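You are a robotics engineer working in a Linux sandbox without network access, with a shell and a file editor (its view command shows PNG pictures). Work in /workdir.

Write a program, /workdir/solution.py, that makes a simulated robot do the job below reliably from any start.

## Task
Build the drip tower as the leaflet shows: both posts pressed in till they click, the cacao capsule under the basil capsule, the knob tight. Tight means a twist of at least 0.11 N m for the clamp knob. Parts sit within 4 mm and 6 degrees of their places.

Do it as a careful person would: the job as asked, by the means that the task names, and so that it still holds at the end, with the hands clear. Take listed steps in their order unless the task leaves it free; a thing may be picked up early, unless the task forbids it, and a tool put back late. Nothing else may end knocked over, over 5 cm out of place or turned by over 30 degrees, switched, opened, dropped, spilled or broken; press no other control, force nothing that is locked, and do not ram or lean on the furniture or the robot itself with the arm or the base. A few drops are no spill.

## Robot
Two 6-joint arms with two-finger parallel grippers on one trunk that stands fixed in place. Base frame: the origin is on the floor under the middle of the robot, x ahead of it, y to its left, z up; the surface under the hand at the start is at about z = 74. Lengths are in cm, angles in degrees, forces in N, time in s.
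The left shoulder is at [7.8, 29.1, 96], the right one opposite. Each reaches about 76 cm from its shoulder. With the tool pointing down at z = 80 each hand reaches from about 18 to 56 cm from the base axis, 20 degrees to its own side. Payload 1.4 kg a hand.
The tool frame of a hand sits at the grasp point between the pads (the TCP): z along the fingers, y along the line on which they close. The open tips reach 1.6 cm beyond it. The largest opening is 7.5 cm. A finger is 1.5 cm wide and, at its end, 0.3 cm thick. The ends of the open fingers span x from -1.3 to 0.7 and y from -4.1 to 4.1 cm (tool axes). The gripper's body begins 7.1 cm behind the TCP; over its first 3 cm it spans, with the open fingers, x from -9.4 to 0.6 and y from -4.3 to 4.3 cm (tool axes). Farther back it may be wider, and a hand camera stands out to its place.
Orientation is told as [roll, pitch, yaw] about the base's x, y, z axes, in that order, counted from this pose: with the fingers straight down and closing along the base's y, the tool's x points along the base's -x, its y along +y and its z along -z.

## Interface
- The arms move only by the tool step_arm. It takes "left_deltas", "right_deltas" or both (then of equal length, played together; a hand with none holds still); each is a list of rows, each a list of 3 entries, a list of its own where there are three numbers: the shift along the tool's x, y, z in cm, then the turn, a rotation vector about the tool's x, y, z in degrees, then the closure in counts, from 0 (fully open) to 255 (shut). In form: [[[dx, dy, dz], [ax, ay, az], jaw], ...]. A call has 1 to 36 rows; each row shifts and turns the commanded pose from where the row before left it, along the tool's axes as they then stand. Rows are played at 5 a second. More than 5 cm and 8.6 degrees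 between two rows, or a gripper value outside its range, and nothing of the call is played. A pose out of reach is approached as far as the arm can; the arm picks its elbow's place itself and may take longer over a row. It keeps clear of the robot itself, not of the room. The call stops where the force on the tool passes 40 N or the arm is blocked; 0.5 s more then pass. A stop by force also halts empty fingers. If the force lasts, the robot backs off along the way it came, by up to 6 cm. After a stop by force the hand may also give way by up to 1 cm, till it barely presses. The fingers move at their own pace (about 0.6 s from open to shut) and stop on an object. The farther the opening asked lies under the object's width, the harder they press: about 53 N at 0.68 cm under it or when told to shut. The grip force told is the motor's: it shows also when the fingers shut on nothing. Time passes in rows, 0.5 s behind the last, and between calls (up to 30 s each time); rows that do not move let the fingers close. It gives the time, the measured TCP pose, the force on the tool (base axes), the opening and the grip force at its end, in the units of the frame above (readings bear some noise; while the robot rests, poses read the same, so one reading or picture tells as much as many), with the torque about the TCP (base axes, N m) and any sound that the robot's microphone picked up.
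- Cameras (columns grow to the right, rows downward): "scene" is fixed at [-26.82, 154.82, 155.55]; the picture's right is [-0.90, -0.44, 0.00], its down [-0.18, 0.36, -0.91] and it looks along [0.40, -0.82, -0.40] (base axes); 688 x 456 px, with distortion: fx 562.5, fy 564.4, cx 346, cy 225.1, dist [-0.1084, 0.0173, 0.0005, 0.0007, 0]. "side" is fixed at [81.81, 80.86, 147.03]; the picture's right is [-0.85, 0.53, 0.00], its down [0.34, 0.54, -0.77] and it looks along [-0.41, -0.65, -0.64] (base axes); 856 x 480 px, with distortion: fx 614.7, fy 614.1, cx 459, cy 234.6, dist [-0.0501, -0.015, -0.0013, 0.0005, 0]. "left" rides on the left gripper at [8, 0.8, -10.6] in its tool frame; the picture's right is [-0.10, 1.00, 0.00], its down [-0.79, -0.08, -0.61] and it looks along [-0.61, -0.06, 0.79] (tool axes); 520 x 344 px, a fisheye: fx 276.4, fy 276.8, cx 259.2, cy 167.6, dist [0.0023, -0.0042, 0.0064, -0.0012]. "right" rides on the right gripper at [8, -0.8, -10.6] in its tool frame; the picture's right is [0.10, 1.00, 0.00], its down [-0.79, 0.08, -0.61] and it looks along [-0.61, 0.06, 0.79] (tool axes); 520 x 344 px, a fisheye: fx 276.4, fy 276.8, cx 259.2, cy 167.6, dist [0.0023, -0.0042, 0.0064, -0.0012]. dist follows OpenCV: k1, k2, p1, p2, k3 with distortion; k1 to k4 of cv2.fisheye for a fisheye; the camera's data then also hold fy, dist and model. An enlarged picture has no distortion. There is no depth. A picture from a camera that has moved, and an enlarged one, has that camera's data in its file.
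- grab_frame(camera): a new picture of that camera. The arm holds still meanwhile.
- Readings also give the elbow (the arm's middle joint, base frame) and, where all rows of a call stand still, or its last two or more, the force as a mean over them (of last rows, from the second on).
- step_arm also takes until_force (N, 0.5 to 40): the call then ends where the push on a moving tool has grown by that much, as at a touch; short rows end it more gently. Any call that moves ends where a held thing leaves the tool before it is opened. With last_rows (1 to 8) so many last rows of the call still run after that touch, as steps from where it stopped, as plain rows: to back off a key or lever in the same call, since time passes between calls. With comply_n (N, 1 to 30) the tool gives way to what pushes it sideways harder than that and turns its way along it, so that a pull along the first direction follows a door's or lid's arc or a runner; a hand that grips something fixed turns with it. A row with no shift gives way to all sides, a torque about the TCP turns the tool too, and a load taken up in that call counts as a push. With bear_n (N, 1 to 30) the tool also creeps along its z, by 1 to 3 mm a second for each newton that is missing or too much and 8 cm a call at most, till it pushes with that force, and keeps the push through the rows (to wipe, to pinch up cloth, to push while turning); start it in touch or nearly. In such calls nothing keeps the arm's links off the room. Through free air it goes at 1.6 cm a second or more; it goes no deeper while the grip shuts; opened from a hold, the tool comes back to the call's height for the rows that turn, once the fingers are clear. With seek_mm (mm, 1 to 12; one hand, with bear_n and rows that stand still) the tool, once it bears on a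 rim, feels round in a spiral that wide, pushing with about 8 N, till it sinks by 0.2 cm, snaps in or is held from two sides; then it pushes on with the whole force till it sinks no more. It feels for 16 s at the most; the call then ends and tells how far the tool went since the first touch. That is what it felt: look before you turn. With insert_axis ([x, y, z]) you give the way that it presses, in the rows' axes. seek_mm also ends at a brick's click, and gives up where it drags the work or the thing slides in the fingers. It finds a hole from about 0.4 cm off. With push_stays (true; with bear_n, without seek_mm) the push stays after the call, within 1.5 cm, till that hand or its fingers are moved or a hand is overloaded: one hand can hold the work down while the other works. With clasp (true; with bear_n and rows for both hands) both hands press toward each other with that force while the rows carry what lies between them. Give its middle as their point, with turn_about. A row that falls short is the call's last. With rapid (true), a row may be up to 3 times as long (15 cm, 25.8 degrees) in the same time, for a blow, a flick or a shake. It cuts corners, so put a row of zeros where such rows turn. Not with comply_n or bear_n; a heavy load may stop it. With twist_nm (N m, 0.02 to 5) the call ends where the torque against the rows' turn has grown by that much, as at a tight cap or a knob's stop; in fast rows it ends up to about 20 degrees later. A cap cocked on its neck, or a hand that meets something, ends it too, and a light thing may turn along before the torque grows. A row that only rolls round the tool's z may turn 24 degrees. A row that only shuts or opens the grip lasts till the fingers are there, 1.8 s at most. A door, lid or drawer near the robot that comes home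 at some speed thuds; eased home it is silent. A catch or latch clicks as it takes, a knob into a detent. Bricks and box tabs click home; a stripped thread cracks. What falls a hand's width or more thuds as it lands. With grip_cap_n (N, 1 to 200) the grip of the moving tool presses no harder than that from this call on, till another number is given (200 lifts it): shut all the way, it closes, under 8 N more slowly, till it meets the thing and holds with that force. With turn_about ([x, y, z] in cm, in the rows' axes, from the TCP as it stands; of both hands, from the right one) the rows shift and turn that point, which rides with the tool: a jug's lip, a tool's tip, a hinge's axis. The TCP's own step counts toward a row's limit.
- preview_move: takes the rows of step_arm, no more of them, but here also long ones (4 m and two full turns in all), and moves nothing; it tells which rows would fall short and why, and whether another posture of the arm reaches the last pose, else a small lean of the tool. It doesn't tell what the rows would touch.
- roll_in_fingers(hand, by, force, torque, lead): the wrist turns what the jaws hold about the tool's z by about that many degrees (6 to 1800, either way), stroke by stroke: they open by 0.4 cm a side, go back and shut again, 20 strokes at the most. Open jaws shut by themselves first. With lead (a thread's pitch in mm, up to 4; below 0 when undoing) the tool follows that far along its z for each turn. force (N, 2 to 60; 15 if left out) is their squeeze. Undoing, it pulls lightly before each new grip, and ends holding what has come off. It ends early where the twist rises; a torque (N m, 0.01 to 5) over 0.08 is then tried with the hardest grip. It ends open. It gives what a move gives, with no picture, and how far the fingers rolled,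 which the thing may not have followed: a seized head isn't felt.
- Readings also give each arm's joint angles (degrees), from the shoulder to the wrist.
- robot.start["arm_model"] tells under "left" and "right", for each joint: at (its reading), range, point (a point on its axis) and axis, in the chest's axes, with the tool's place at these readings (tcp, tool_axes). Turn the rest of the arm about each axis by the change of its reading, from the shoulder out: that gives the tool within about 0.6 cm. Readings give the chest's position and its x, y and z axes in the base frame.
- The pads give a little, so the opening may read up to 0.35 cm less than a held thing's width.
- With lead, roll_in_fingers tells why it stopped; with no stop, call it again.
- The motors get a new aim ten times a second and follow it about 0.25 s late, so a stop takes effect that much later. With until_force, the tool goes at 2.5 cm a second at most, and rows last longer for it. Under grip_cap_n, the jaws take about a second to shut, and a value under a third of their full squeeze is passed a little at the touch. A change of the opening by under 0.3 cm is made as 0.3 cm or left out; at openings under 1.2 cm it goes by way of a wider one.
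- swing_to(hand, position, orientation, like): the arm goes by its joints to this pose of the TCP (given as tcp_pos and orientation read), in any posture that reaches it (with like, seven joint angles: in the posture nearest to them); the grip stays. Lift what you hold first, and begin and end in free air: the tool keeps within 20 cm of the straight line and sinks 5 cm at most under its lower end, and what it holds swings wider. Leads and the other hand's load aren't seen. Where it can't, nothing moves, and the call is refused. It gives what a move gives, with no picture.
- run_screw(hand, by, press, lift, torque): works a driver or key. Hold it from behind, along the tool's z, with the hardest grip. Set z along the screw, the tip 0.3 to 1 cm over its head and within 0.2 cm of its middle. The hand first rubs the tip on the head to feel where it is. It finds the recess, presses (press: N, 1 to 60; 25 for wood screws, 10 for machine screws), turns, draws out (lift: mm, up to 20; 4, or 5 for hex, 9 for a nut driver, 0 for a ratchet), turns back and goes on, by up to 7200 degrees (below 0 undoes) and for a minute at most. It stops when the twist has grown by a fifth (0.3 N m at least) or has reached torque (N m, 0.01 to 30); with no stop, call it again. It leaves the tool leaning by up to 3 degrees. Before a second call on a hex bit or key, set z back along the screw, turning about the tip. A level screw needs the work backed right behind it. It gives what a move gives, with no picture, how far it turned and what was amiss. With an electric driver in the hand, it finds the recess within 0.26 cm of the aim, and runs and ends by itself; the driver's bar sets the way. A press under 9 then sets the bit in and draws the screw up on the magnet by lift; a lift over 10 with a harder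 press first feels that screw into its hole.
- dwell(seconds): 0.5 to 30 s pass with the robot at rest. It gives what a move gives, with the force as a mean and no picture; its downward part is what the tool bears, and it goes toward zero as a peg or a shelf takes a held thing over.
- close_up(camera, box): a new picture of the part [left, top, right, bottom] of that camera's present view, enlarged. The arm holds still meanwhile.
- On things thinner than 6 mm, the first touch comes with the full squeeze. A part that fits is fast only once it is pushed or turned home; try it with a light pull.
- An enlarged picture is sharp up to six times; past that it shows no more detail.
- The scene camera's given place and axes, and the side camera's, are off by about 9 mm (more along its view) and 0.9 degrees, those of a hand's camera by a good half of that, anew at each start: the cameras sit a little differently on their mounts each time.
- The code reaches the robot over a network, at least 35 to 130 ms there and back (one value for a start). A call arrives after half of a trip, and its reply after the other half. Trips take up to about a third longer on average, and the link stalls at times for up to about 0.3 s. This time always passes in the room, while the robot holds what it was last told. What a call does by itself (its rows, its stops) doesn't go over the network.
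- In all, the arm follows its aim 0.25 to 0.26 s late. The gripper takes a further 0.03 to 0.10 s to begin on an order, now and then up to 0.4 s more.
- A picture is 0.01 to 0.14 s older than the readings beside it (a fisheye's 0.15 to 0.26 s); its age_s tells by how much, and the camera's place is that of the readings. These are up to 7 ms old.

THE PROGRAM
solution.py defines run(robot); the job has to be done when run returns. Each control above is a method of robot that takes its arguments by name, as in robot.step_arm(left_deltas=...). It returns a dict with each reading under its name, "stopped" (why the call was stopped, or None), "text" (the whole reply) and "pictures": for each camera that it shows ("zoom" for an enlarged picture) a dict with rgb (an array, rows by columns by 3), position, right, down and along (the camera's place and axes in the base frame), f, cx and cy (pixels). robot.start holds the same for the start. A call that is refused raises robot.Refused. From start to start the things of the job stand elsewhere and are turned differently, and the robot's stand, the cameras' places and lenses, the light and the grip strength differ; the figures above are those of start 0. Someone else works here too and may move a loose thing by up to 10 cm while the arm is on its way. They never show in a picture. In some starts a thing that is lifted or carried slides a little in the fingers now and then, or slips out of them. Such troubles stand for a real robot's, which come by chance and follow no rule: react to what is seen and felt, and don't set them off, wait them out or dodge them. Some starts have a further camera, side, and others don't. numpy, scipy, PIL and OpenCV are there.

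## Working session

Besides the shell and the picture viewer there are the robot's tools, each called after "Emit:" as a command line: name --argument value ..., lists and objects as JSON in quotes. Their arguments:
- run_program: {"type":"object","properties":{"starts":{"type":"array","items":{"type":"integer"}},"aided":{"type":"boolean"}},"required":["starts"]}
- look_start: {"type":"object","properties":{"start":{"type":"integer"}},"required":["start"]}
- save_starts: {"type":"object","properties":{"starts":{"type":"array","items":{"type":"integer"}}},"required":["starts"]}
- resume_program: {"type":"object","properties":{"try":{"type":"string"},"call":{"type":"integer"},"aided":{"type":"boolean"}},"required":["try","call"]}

Start 0 reads:
t: 0.0
left_tcp_pos: [29.35, 15.67, 96.92]
left_orientation: [0.1, 0.7, 0.1]
left_wrist_force: [-0.4, -0.5, -0.2]
left_moment: [0.02, 0.01, -0.02]
left_gripper_width: 7.5
left_finger_force: 0.0
left_joint angles: [27.2, 9.4, 0.0, 96.9, 74.3, 89.8, 27.3]
left_elbow: [11.61, 27.1, 122.0]
right_tcp_pos: [27.2, -44.86, 101.85]
right_orientation: [-0.8, -0.1, -0.1]
right_wrist_force: [-0.1, 0.5, 1.2]
right_moment: [-0.02, 0.0, -0.01]
right_gripper_width: 7.5
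right_finger_force: 0.0
right_joint angles: [-29.8, 5.3, 0.0, 90.3, 83.9, 90.6, -29.7]
right_elbow: [9.81, -32.19, 122.32]
chest position: [0.01, -0.01, 95.98]
chest axes: [[1.0, 0.0, 0.0], [0.0, 1.0, 0.0], [0.0, 0.0, 1.0]]
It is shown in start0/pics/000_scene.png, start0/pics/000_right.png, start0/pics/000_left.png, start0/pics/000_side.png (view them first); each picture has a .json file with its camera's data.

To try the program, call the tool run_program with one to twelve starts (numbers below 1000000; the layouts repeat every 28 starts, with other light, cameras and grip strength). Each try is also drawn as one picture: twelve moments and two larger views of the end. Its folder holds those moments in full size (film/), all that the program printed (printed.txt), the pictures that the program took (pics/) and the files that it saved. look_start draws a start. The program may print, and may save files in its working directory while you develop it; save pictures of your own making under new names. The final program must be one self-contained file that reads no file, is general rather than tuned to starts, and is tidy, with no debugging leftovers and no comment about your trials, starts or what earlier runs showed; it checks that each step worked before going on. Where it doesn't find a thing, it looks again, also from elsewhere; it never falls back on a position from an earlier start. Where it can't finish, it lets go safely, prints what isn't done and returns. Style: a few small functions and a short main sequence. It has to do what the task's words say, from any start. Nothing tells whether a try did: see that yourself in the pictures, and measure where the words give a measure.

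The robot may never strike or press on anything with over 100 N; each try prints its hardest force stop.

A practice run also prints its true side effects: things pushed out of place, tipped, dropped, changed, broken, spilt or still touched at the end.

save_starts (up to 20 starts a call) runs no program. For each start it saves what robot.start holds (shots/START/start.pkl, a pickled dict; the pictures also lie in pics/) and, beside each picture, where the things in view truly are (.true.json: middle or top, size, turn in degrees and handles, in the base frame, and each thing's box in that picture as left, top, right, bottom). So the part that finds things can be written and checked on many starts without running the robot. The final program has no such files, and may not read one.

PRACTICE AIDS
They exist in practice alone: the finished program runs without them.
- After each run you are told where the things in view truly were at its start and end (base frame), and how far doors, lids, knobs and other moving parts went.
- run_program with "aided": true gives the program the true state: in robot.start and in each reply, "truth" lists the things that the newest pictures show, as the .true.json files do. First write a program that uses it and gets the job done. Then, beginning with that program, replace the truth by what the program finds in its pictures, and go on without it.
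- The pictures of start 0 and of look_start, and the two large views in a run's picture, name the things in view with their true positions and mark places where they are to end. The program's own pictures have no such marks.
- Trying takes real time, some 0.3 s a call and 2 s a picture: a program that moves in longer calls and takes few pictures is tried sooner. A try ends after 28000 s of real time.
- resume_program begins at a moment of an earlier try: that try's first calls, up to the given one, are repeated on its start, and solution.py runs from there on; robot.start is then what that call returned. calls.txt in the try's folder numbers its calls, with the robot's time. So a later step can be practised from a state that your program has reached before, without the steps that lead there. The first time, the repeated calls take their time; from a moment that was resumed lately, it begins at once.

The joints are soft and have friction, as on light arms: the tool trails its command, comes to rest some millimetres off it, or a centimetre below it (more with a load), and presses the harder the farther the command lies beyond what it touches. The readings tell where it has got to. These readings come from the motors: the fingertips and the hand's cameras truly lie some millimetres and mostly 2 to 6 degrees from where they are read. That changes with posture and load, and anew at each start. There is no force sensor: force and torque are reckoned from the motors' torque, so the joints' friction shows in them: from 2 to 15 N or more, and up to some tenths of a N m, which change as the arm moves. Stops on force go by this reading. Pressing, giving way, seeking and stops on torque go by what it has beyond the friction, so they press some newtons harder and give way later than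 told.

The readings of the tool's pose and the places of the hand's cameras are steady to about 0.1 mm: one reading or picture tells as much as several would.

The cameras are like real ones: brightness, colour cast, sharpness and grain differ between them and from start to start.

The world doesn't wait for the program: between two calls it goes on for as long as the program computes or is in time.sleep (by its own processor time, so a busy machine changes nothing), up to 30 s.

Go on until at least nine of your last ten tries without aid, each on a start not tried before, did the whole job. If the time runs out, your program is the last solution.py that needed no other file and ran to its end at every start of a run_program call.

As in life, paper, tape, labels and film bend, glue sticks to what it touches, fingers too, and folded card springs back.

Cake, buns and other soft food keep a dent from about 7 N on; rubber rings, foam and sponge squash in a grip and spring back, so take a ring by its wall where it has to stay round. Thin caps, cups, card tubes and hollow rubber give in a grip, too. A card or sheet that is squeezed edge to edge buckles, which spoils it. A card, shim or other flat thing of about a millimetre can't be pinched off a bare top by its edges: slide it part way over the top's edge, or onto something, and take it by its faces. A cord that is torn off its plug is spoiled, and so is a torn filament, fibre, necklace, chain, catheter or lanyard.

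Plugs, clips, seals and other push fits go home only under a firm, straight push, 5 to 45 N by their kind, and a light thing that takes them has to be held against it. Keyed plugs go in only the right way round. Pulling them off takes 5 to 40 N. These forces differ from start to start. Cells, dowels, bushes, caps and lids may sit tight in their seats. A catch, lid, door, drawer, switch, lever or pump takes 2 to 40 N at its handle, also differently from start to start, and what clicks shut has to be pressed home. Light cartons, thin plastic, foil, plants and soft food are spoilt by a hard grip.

```bash
cd /workdir; ls -laR . | head -50; cat start0/pics/*.json | head -150; nproc; free -g; python3 -V
```

```text
.:
total 16
drwxr-xr-x  4 agent agent 4096 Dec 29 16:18 .
drwxr-xr-x 22 root  root  4096 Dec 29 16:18 ..
drwxr-xr-x  2 agent agent 4096 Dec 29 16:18 pics
drwxr-xr-x  3 agent agent 4096 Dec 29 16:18 start0

./pics:
total 8
drwxr-xr-x 2 agent agent 4096 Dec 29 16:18 .
drwxr-xr-x 4 agent agent 4096 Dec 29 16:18 ..

./start0:
total 12
drwxr-xr-x 3 agent agent 4096 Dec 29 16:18 .
drwxr-xr-x 4 agent agent 4096 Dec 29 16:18 ..
drwxr-xr-x 2 agent agent 4096 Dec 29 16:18 pics

./start0/pics:
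total 1504
drwxr-xr-x 2 agent agent   4096 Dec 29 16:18 .
drwxr-xr-x 3 agent agent   4096 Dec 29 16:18 ..
-rw-r--r-- 1 agent agent    273 Jan  1  1970 000_left.json
-rw-r--r-- 1 agent agent 245514 Jan  1  1970 000_left.png
-rw-r--r-- 1 agent agent    273 Jan  1  1970 000_right.json
-rw-r--r-- 1 agent agent 241927 Jan  1  1970 000_right.png
-rw-r--r-- 1 agent agent    275 Jan  1  1970 000_scene.json
-rw-r--r-- 1 agent agent 424973 Jan  1  1970 000_scene.png
-rw-r--r-- 1 agent agent    275 Jan  1  1970 000_side.json
-rw-r--r-- 1 agent agent 594965 Jan  1  1970 000_side.png
{"position": [21.52, 16.42, 107.65], "right": [0.096, 0.9954, 0.0018], "down": [0.7945, -0.0776, 0.6024], "along": [0.5998, -0.0564, -0.7982], "f": 276.4, "cx": 259.2, "cy": 167.6, "fy": 276.8, "dist": [0.0023, -0.0042, 0.0064, -0.0012], "model": "fisheye", "age_s": 0.187}{"position": [19.19, -45.47, 112.41], "right": [-0.096, 0.9953, -0.0136], "down": [0.7857, 0.0841, 0.6127], "along": [0.611, 0.0482, -0.7902], "f": 276.4, "cx": 259.2, "cy": 167.6, "fy": 276.8, "dist": [0.0023, -0.0042, 0.0064, -0.0012], "model": "fisheye", "age_s": 0.249}{"position": [-26.82, 154.82, 155.55], "right": [-0.8968, -0.4425, 0.0], "down": [-0.1792, 0.3631, -0.9143], "along": [0.4046, -0.82, -0.4049], "f": 562.5, "cx": 346.0, "cy": 225.1, "fy": 564.4, "dist": [-0.1084, 0.0173, 0.0005, 0.0007, 0], "model": "radial", "age_s": 0.123}{"position": [81.81, 80.86, 147.03], "right": [-0.8478, 0.5302, 0.0], "down": [0.3382, 0.5408, -0.7701], "along": [-0.4083, -0.6529, -0.6379], "f": 614.7, "cx": 459.0, "cy": 234.6, "fy": 614.1, "dist": [-0.0501, -0.015, -0.0013, 0.0005, 0], "model": "radial", "age_s": 0.134}2
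               total        used        free      shared  buff/cache   available
Mem:               3           0           3           0           0           3
Swap:              0           0           0
Python 3.13.15
```

View /workdir/start0/pics/000_scene.png

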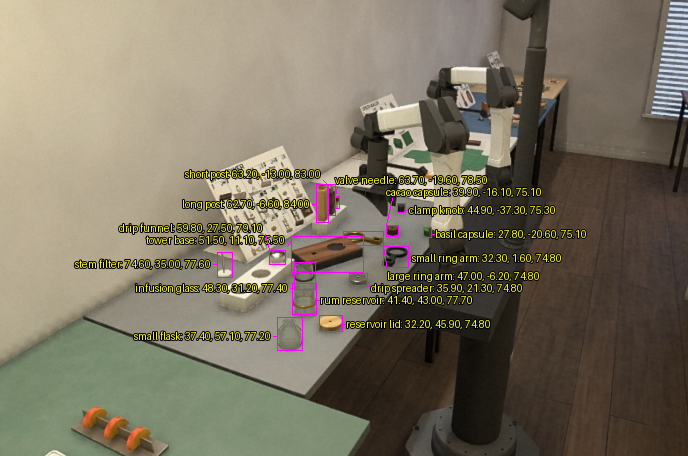

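View /workdir/start0/pics/000_side.png

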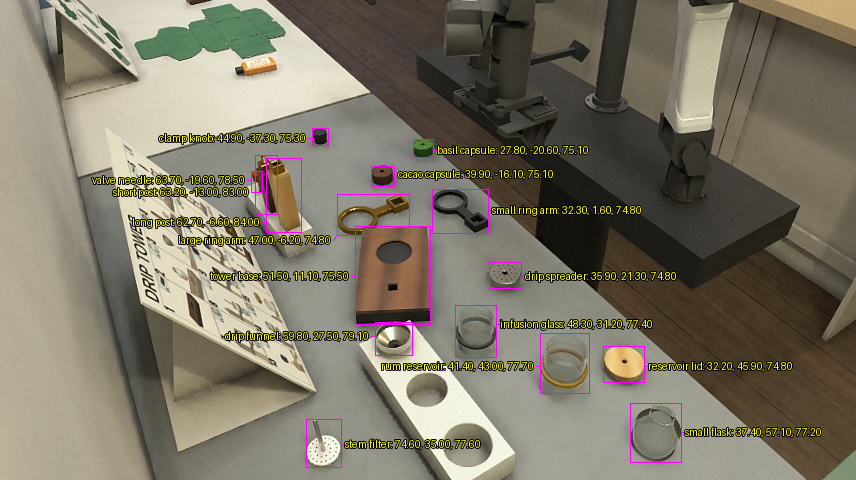

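View /workdir/start0/pics/000_left.png

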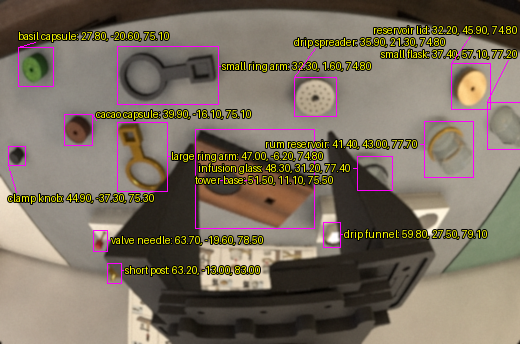

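View /workdir/start0/pics/000_right.png

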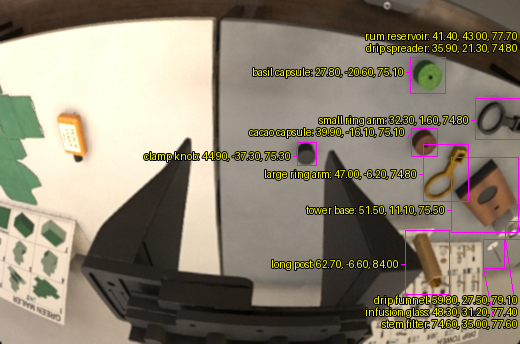

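Emit:
save_starts --starts '[0,1,2,3,4,5,6,7,8,9,10,11,12,13,14,15,16,17,18,19]'

```text
shots/0: start.pkl, pics/000_scene.true.json, pics/000_right.true.json, pics/000_left.true.json, pics/000_side.true.json
shots/1: start.pkl, pics/000_scene.true.json, pics/000_right.true.json, pics/000_left.true.json, pics/000_side.true.json
shots/2: start.pkl, pics/000_scene.true.json, pics/000_right.true.json, pics/000_left.true.json, pics/000_side.true.json
shots/3: start.pkl, pics/000_scene.true.json, pics/000_right.true.json, pics/000_left.true.json, pics/000_side.true.json
shots/4: start.pkl, pics/000_scene.true.json, pics/000_right.true.json, pics/000_left.true.json, pics/000_side.true.json
shots/5: start.pkl, pics/000_scene.true.json, pics/000_right.true.json, pics/000_left.true.json, pics/000_side.true.json
shots/6: start.pkl, pics/000_scene.true.json, pics/000_right.true.json, pics/000_left.true.json, pics/000_side.true.json
shots/7: start.pkl, pics/000_scene.true.json, pics/000_right.true.json, pics/000_left.true.json, pics/000_side.true.json
shots/8: start.pkl, pics/000_scene.true.json, pics/000_right.true.json, pics/000_left.true.json, pics/000_side.true.json
shots/9: start.pkl, pics/000_scene.true.json, pics/000_right.true.json, pics/000_left.true.json, pics/000_side.true.json
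shots/10: start.pkl, pics/000_scene.true.json, pics/000_right.true.json, pics/000_left.true.json, pics/000_side.true.json
shots/11: start.pkl, pics/000_scene.true.json, pics/000_right.true.json, pics/000_left.true.json, pics/000_side.true.json
shots/12: start.pkl, pics/000_scene.true.json, pics/000_right.true.json, pics/000_left.true.json, pics/000_side.true.json
shots/13: start.pkl, pics/000_scene.true.json, pics/000_right.true.json, pics/000_left.true.json, pics/000_side.true.json
shots/14: start.pkl, pics/000_scene.true.json, pics/000_right.true.json, pics/000_left.true.json, pics/000_side.true.json
shots/15: start.pkl, pics/000_scene.true.json, pics/000_right.true.json, pics/000_left.true.json, pics/000_side.true.json
shots/16: start.pkl, pics/000_scene.true.json, pics/000_right.true.json, pics/000_left.true.json, pics/000_side.true.json
shots/17: start.pkl, pics/000_scene.true.json, pics/000_right.true.json, pics/000_left.true.json, pics/000_side.true.json
shots/18: start.pkl, pics/000_scene.true.json, pics/000_right.true.json, pics/000_left.true.json, pics/000_side.true.json
shots/19: start.pkl, pics/000_scene.true.json, pics/000_right.true.json, pics/000_left.true.json, pics/000_side.true.json
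```

```bash
cd /workdir; cat > solution.py <<'EOF'
import numpy as np
from PIL import Image
def run(robot):
    print({k:(v if k!='pictures' else list(v)) for k,v in robot.start.items()})
    print([a for a in dir(robot) if not a.startswith('_')])
    for cam,box in [('scene',[195,135,335,275]),('scene',[205,145,285,215]),('scene',[240,145,320,215]),('scene',[215,195,295,265]),('scene',[245,195,325,265]),
                    ('scene',[270,170,440,300]),('scene',[210,240,380,360]),
                    ('side',[240,140,380,270]),('side',[330,170,500,330]),('side',[290,300,530,480]),('side',[440,250,690,470]),('side',[300,115,440,200])]:
        r=robot.close_up(camera=cam,box=box)
        print(r['text'])
EOF
```

```text
(no output)
```

Emit:
run_program --starts '[0]' --aided true

```text
start 0: the program ran to its end; ended at 2 s after 12 calls; force stops 0; side effects: none; picture: runs/002_start0/film.png
truly, at the start (base frame, cm): tower base middle [51.5, 11.1, 75.5], turned -119.0 degrees; small flask middle [37.4, 57.1, 77.2], turned -173.0 degrees; drip funnel middle [59.8, 27.5, 79.1], turned -89.0 degrees; small ring arm middle [32.3, 1.6, 74.8], turned -86.0 degrees; large ring arm middle [47.0, -6.2, 74.8], turned 0.0 degrees; infusion glass middle [48.3, 31.2, 77.4], turned -23.0 degrees; stem filter middle [74.6, 35.0, 77.6], turned -162.0 degrees; cacao capsule middle [39.9, -16.1, 75.1], turned -121.0 degrees; basil capsule middle [27.8, -20.6, 75.1], turned 75.0 degrees; drip spreader middle [35.9, 21.3, 74.8], turned -39.0 degrees; rum reservoir middle [41.4, 43.0, 77.7], turned -69.0 degrees; reservoir lid middle [32.2, 45.9, 74.8], turned 99.0 degrees; valve needle middle [63.7, -19.6, 78.5], turned -86.0 degrees; long post middle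 [62.7, -6.6, 84.0], turned -86.0 degrees; short post middle [63.2, -13.0, 83.0], turned -86.0 degrees; clamp knob middle [44.9, -37.3, 75.3], turned -165.0 degrees
truly, at the end (base frame, cm): tower base middle [51.5, 11.1, 75.5], turned -119.0 degrees; small flask middle [37.4, 57.1, 77.2], turned -173.0 degrees; drip funnel middle [59.8, 27.5, 79.1], turned -89.0 degrees; small ring arm middle [32.3, 1.6, 74.8], turned -86.0 degrees; large ring arm middle [47.0, -6.2, 74.8], turned 0.0 degrees; infusion glass middle [48.3, 31.2, 77.4], turned -23.0 degrees; stem filter middle [74.6, 35.0, 77.6], turned -162.0 degrees; cacao capsule middle [39.9, -16.1, 75.1], turned -121.0 degrees; basil capsule middle [27.8, -20.6, 75.1], turned 75.0 degrees; drip spreader middle [35.9, 21.3, 74.8], turned -39.0 degrees; rum reservoir middle [41.4, 43.0, 77.7], turned -69.0 degrees; reservoir lid middle [32.2, 45.9, 74.8], turned 99.0 degrees; valve needle middle [63.7, -19.6, 78.5], turned -86.0 degrees; long post middle [62.7, -6.6, 84.0], turned -86.0 degrees; short post middle [63.2, -13.0, 83.0], turned -86.0 degrees; clamp knob middle [44.9, -37.3, 75.3], turned -165.0 degrees
.8, 8.0], 'yaw': -86.0, 'tilt': 2, 'foot_top_z': [74.5, 82.5]}, {'name': 'long post', 'centre': [62.7, -6.6, 84.0], 'size': [2.8, 2.8, 15.2], 'yaw': -86.0, 'tilt': 0, 'foot_top_z': [76.4, 91.6]}, {'name': 'short post', 'centre': [63.2, -13.0, 83.0], 'size': [2.8, 2.8, 13.1], 'yaw': -86.0, 'tilt': 0, 'foot_top_z': [76.5, 89.6]}, {'name': 'clamp knob', 'centre': [44.9, -37.3, 75.3], 'size': [3.2, 3.2, 2.6], 'yaw': -165.0, 'tilt': 0, 'foot_top_z': [74.0, 76.6]}], 'pictures': ['scene', 'right', 'left', 'side'], 'arm_model': {'left': {'at': [27.23, 9.42, 0.0, 96.92, 74.35, 89.81, 27.28], 'range': [[-148.0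, 173.0], [-88.0, 118.0], [0.0, 0.0], [2.0, 175.0], [-88.0, 88.0], [2.0, 178.0], [-118.0, 118.0]], 'point': [[6.0, 30.0, -4.09], [7.78, 29.08, 0.0], [7.78, 29.08, 0.0], [11.62, 27.11, 26.04], [34.03, 15.58, 24.91], [37.46, 13.81, 17.46], [33.9, 15.63, 13.98]], 'axis': [[0.0, 0.0, -1.0], [0.4576, 0.8892, 0.0], [0.0, 0.0, 0.0], [0.4576, 0.8892, 0.0], [0.4576, 0.8892, 0.0], [0.8891, -0.4575, -0.012], [0.0121, -0.0026, 0.9999]], 'slides': [False, False, False, False, False, False, False], 'tcp': [29.35, 15.66, 0.93], 'tool_axes': [[-0.9999, -0.0009, 0.0121], [-0.0009, 1.0, 0.0026], [-0.0121, 0.0026, -0.9999]]}, 'right': {'at': [-29.79, 5.26, 0.0, 90.35, 83.89, 90.63, -29.66], 'range': [[-148.0, 173.0], [-88.0, 118.0], [0.0, 0.0], [2.0, 175.0], [-88.0, 88.0], [2.0, 178.0], [-118.0, 118.0]], 'point': [[6.0, -30.0, -4.09], [7.74, -30.99, 0.0], [7.74, -30.99, 0.0], [9.84, -32.19, 26.29], [31.51, -44.6, 29.87], [34.99, -46.59, 22.5], [31.57, -44.68, 18.94]], 'axis': [[0.0, 0.0, 1.0], [0.4968, 0.8679, 0.0], [0.0, 0.0, 0.0], [0.4968, 0.8679, 0.0], [0.4968, 0.8679, 0.0], [-0.8679, 0.4967, -0.0088], [0.0022, -0.0139, -0.9999]], 'slides': [False, False, False, False, False, False, False], 'tcp': [27.2, -44.85, 5.83], 'tool_axes': [[-1.0, 0.0022, -0.0022], [0.0022, 0.9999, -0.0139], [0.0022, -0.0139, -0.9999]]}}}
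['Refused', 'start']
3.21 times; it has an f, cx and cy of its own
6.42 times; it has an f, cx and cy of its own
6.43 times; it has an f, cx and cy of its own
6.44 times; it has an f, cx and cy of its own
6.46 times; it has an f, cx and cy of its own
3.48 times; it has an f, cx and cy of its own
3.73 times; it has an f, cx and cy of its own
3.66 times; it has an f, cx and cy of its own
2.98 times; it has an f, cx and cy of its own
2.61 times; it has an f, cx and cy of its own
2.13 times; it has an f, cx and cy of its own
5.60 times; it has an f, cx and cy of its own
```

```bash
cd /workdir; ls -R runs | head -80; cat runs/002_start0/printed.txt | head -c 6000; echo; ls shots/0 shots/0/pics; cat shots/0/pics/000_side.true.json
```

```text
runs:
002_start0

runs/002_start0:
calls.txt
film
film.png
pics
printed.txt
solution.py

runs/002_start0/film:
00_0s.png
01_0s.png
02_0s.png
03_0s.png
04_0s.png
05_0s.png
06_2s.png
07_2s.png
08_2s.png
09_2s.png
10_2s.png
11_2s.png

runs/002_start0/pics:
000_left.json
000_left.png
000_right.json
000_right.png
000_scene.json
000_scene.png
000_side.json
000_side.png
001_zoom.json
001_zoom.png
002_zoom.json
002_zoom.png
003_zoom.json
003_zoom.png
004_zoom.json
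004_zoom.png
005_zoom.json
005_zoom.png
006_zoom.json
006_zoom.png
007_zoom.json
007_zoom.png
008_zoom.json
008_zoom.png
009_zoom.json
009_zoom.png
010_zoom.json
010_zoom.png
011_zoom.json
011_zoom.png
012_zoom.json
012_zoom.png
{'stopped': None, 'text': 't: 0.0\nleft_tcp_pos: [29.35, 15.67, 96.92]\nleft_orientation: [0.1, 0.7, 0.1]\nleft_wrist_force: [-0.4, -0.5, -0.2]\nleft_moment: [0.02, 0.01, -0.02]\nleft_gripper_width: 7.5\nleft_finger_force: 0.0\nleft_joint angles: [27.2, 9.4, 0.0, 96.9, 74.3, 89.8, 27.3]\nleft_elbow: [11.61, 27.1, 122.0]\nright_tcp_pos: [27.2, -44.86, 101.85]\nright_orientation: [-0.8, -0.1, -0.1]\nright_wrist_force: [-0.1, 0.5, 1.2]\nright_moment: [-0.02, 0.0, -0.01]\nright_gripper_width: 7.5\nright_finger_force: 0.0\nright_joint angles: [-29.8, 5.3, 0.0, 90.3, 83.9, 90.6, -29.7]\nright_elbow: [9.81, -32.19, 122.32]\nchest position: [0.01, -0.01, 95.98]\nchest axes: [[1.0, 0.0, 0.0], [0.0, 1.0, 0.0], [0.0, 0.0, 1.0]]', 't': 0.0, 'left_tcp_pos': [29.35, 15.67, 96.92], 'left_orientation': [0.1, 0.7, 0.1], 'left_wrist_force': [-0.4, -0.5, -0.2], 'left_moment': [0.02, 0.01, -0.02], 'left_gripper_width': 7.5, 'left_finger_force': 0.0, 'left_joint angles': [27.2, 9.4, 0.0, 96.9, 74.3, 89.8, 27.3], 'left_elbow': [11.61, 27.1, 122.0], 'right_tcp_pos': [27.2, -44.86, 101.85], 'right_orientation': [-0.8, -0.1, -0.1], 'right_wrist_force': [-0.1, 0.5, 1.2], 'right_moment': [-0.02, 0.0, -0.01], 'right_gripper_width': 7.5, 'right_finger_force': 0.0, 'right_joint angles': [-29.8, 5.3, 0.0, 90.3, 83.9, 90.6, -29.7], 'right_elbow': [9.81, -32.19, 122.32], 'chest position': [0.01, -0.01, 95.98], 'chest axes': [[1.0, 0.0, 0.0], [0.0, 1.0, 0.0], [0.0, 0.0, 1.0]], 'truth': [{'name': 'tower base', 'centre': [51.5, 11.1, 75.5], 'size': [20.0, 11.6, 3.0], 'yaw': -119.0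, 'tilt': 0, 'foot_top_z': [74.0, 77.0]}, {'name': 'small flask', 'centre': [37.4, 57.1, 77.2], 'size': [5.8, 5.8, 6.5], 'yaw': -173.0, 'tilt': 0, 'foot_top_z': [74.0, 80.5]}, {'name': 'drip funnel', 'centre': [59.8, 27.5, 79.1], 'size': [5.0, 5.0, 3.1], 'yaw': -89.0, 'tilt': 0, 'foot_top_z': [77.6, 80.7]}, {'name': 'small ring arm', 'centre': [32.3, 1.6, 74.8], 'size': [13.6, 7.0, 1.6], 'yaw': -86.0, 'tilt': 0, 'foot_top_z': [74.0, 75.6]}, {'name': 'large ring arm', 'centre': [47.0, -6.2, 74.8], 'size': [13.9, 7.6, 1.6], 'yaw': 0.0, 'tilt': 0, 'foot_top_z': [74.0, 75.6]}, {'name': 'infusion glass', 'centre': [48.3, 31.2, 77.4], 'size': [6.0, 6.0, 6.9], 'yaw': -23.0, 'tilt': 0, 'foot_top_z': [74.0, 80.9]}, {'name': 'stem filter', 'centre': [74.6, 35.0, 77.6], 'size': [4.4, 4.4, 7.3], 'yaw': -162.0, 'tilt': 0, 'foot_top_z': [74.0, 81.3]}, {'name': 'cacao capsule', 'centre': [39.9, -16.1, 75.1], 'size': [4.4, 4.4, 2.2], 'yaw': -121.0, 'tilt': 0, 'foot_top_z': [74.0, 76.1]}, {'name': 'basil capsule', 'centre': [27.8, -20.6, 75.1], 'size': [4.4, 4.4, 2.2], 'yaw': 75.0, 'tilt': 0, 'foot_top_z': [74.0, 76.1]}, {'name': 'drip spreader', 'centre': [35.9, 21.3, 74.8], 'size': [5.3, 5.3, 1.6], 'yaw': -39.0, 'tilt': 0, 'foot_top_z': [74.0, 75.6]}, {'name': 'rum reservoir', 'centre': [41.4, 43.0, 77.7], 'size': [6.6, 6.6, 7.4], 'yaw': -69.0, 'tilt': 0, 'foot_top_z': [74.0, 81.4]}, {'name': 'reservoir lid', 'centre': [32.2, 45.9, 74.8], 'size': [5.8, 5.8, 1.6], 'yaw': 99.0, 'tilt': 0, 'foot_top_z': [74.0, 75.6]}, {'name': 'valve needle', 'centre': [63.7, -19.6, 78.5], 'size': [1.8, 1.8, 8.0], 'yaw': -86.0, 'tilt': 2, 'foot_top_z': [74.5, 82.5]}, {'name': 'long post', 'centre': [62.7, -6.6, 84.0], 'size': [2.8, 2.8, 15.2], 'yaw': -86.0, 'tilt': 0, 'foot_top_z': [76.4, 91.6]}, {'name':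 'short post', 'centre': [63.2, -13.0, 83.0], 'size': [2.8, 2.8, 13.1], 'yaw': -86.0, 'tilt': 0, 'foot_top_z': [76.5, 89.6]}, {'name': 'clamp knob', 'centre': [44.9, -37.3, 75.3], 'size': [3.2, 3.2, 2.6], 'yaw': -165.0, 'tilt': 0, 'foot_top_z': [74.0, 76.6]}], 'pictures': ['scene', 'right', 'left', 'side'], 'arm_model': {'left': {'at': [27.23, 9.42, 0.0, 96.92, 74.35, 89.81, 27.28], 'range': [[-148.0, 173.0], [-88.0, 118.0], [0.0, 0.0], [2.0, 175.0], [-88.0, 88.0], [2.0, 178.0], [-118.0, 118.0]], 'point': [[6.0, 30.0, -4.09], [7.78, 29.08, 0.0], [7.78, 29.08, 0.0], [11.62, 27.11, 26.04], [34.03, 15.58, 24.91], [37.46, 13.81, 17.46], [33.9, 15.63, 13.98]], 'axis': [[0.0, 0.0, -1.0], [0.4576, 0.8892, 0.0], [0.0, 0.0, 0.0], [0.4576, 0.8892, 0.0], [0.4576, 0.8892, 0.0], [0.8891, -0.4575, -0.012], [0.0121, -0.0026, 0.9999]], 'slides': [False, False, False, False, False, False, False], 'tcp': [29.35, 15.66, 0.93], 'tool_axes': [[-0.9999, -0.0009, 0.0121], [-0.0009, 1.0, 0.0026], [-0.0121, 0.0026, -0.9999]]}, 'right': {'at': [-29.79, 5.26, 0.0, 90.35, 83.89, 90.63, -29.66], 'range': [[-148.0, 173.0], [-88.0, 118.0], [0.0, 0.0], [2.0, 175.0], [-88.0, 88.0], [2.0, 178.0], [-118.0, 118.0]], 'point': [[6.0, -30.0, -4.09], [7.74, -30.99, 0.0], [7.74, -30.99, 0.0], [9.84, -32.19, 26.29], [31.51, -44.6, 29.87], [34.99, -46.59, 22.5], [31.57, -44.68, 18.94]], 'axis': [[0.0, 0.0, 1.0], [0.4968, 0.8679, 0.0], [0.0, 0.0, 0.0], [0.4968, 0.8679, 0.0], [0.4968, 0.8679, 0.0], [-0.8679, 0.4967, -0.0088], [0.0022, -0.0139, -0.9999]], 'slides': [False, False, False, False, False, False, False], 'tcp': [27.2, -44.85, 5.83], 'tool_axes': [[-1.0, 0.0022, -0.0022], [0.0022, 0.9999, -0.0139], [0.0022, -0.0139, -0.9999]]}}}
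['Refused', 'start']
3.21 times; it has an f, cx and cy of its own
6.42 times; it has an f, cx and cy of its own
6.43 times; it has an f, cx and cy of its own
6.44 times; it has an f, cx and cy of its own
6.46 times; it has an f, cx and cy of its own
3.48 times; it has an f, cx and cy of its own
3.73 times; it has an f, cx and cy of its own
3.66 times; it has an f, cx and cy of its own
2.98 times; it has an f, cx and cy of its own
2.61 times; it has an f, cx and cy of its own
2.13 times; it has an f, cx and cy of its own
5.60 times; it has an f, cx and cy of its own

shots/0:
pics
start.pkl

shots/0/pics:
000_left.json
000_left.png
000_left.true.json
000_right.json
000_right.png
000_right.true.json
000_scene.json
000_scene.png
000_scene.true.json
000_side.json
000_side.png
000_side.true.json
{"time_s": 0.0, "things": [{"name": "tower base", "centre": [51.5, 11.1, 75.5], "size": [20.0, 11.6, 3.0], "yaw": -119.0, "tilt": 0, "foot_top_z": [74.0, 77.0], "box": [355, 226, 430, 324]}, {"name": "small flask", "centre": [37.4, 57.1, 77.2], "size": [5.8, 5.8, 6.5], "yaw": -173.0, "tilt": 0, "foot_top_z": [74.0, 80.5], "box": [630, 403, 681, 462]}, {"name": "drip funnel", "centre": [59.8, 27.5, 79.1], "size": [5.0, 5.0, 3.1], "yaw": -89.0, "tilt": 0, "foot_top_z": [77.6, 80.7], "box": [375, 322, 412, 355]}, {"name": "small ring arm", "centre": [32.3, 1.6, 74.8], "size": [13.6, 7.0, 1.6], "yaw": -86.0, "tilt": 0, "foot_top_z": [74.0, 75.6], "box": [432, 189, 488, 233]}, {"name": "large ring arm", "centre": [47.0, -6.2, 74.8], "size": [13.9, 7.6, 1.6], "yaw": 0.0, "tilt": 0, "foot_top_z": [74.0, 75.6], "box": [337, 194, 409, 235]}, {"name": "infusion glass", "centre": [48.3, 31.2, 77.4], "size": [6.0, 6.0, 6.9], "yaw": -23.0, "tilt": 0, "foot_top_z": [74.0, 80.9], "box": [455, 305,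 496, 357]}, {"name": "stem filter", "centre": [74.6, 35.0, 77.6], "size": [4.4, 4.4, 7.3], "yaw": -162.0, "tilt": 0, "foot_top_z": [74.0, 81.3], "box": [306, 419, 341, 467]}, {"name": "cacao capsule", "centre": [39.9, -16.1, 75.1], "size": [4.4, 4.4, 2.2], "yaw": -121.0, "tilt": 0, "foot_top_z": [74.0, 76.1], "box": [371, 166, 394, 186]}, {"name": "basil capsule", "centre": [27.8, -20.6, 75.1], "size": [4.4, 4.4, 2.2], "yaw": 75.0, "tilt": 0, "foot_top_z": [74.0, 76.1], "box": [413, 139, 433, 157]}, {"name": "drip spreader", "centre": [35.9, 21.3, 74.8], "size": [5.3, 5.3, 1.6], "yaw": -39.0, "tilt": 0, "foot_top_z": [74.0, 75.6], "box": [489, 262, 521, 288]}, {"name": "rum reservoir", "centre": [41.4, 43.0, 77.7], "size": [6.6, 6.6, 7.4], "yaw": -69.0, "tilt": 0, "foot_top_z": [74.0, 81.4], "box": [540, 333, 589, 393]}, {"name": "reservoir lid", "centre": [32.2, 45.9, 74.8], "size": [5.8, 5.8, 1.6], "yaw": 99.0, "tilt": 0, "foot_top_z": [74.0, 75.6], "box": [603, 346, 644, 382]}, {"name": "valve needle", "centre": [63.7, -19.6, 78.5], "size": [1.8, 1.8, 8.0], "yaw": -86.0, "tilt": 2, "foot_top_z": [74.5, 82.5], "box": [251, 171, 262, 192]}, {"name": "long post", "centre": [62.7, -6.6, 84.0], "size": [2.8, 2.8, 15.2], "yaw": -86.0, "tilt": 0, "foot_top_z": [76.4, 91.6], "box": [266, 158, 301, 232]}, {"name": "short post", "centre": [63.2, -13.0, 83.0], "size": [2.8, 2.8, 13.1], "yaw": -86.0, "tilt": 0, "foot_top_z": [76.5, 89.6], "box": [255, 155, 277, 214]}, {"name": "clamp knob", "centre": [44.9, -37.3, 75.3], "size": [3.2, 3.2, 2.6], "yaw": -165.0, "tilt": 0, "foot_top_z": [74.0, 76.6], "box": [312, 128, 328, 145]}]}
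```

View /workdir/runs/002_start0/pics/001_zoom.png

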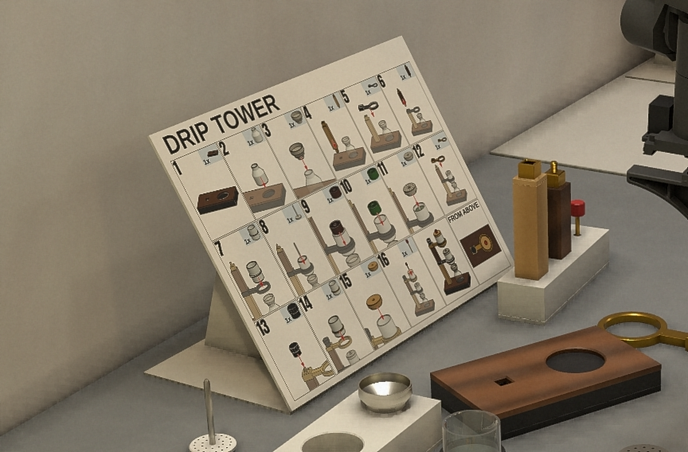

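View /workdir/runs/002_start0/pics/008_zoom.png

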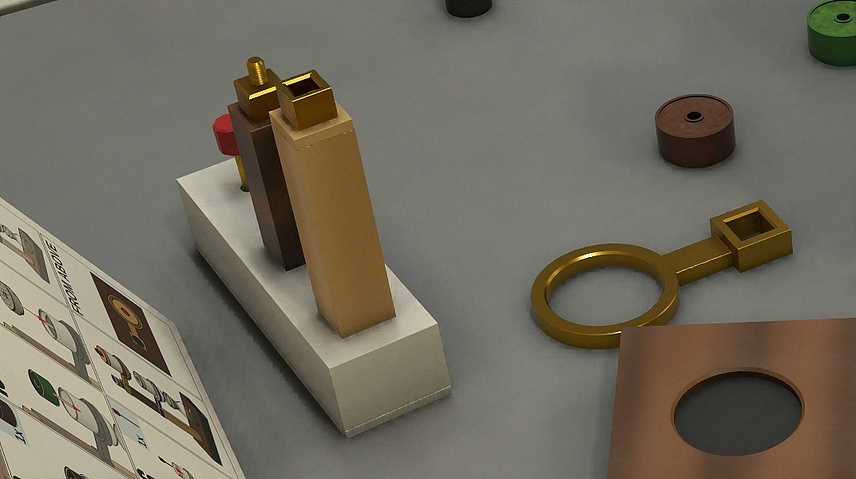

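View /workdir/runs/002_start0/pics/009_zoom.png

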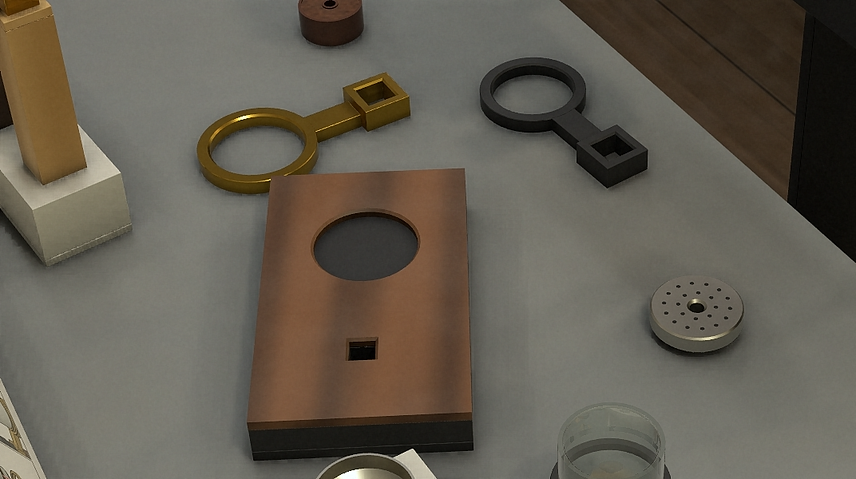

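View /workdir/runs/002_start0/film.png

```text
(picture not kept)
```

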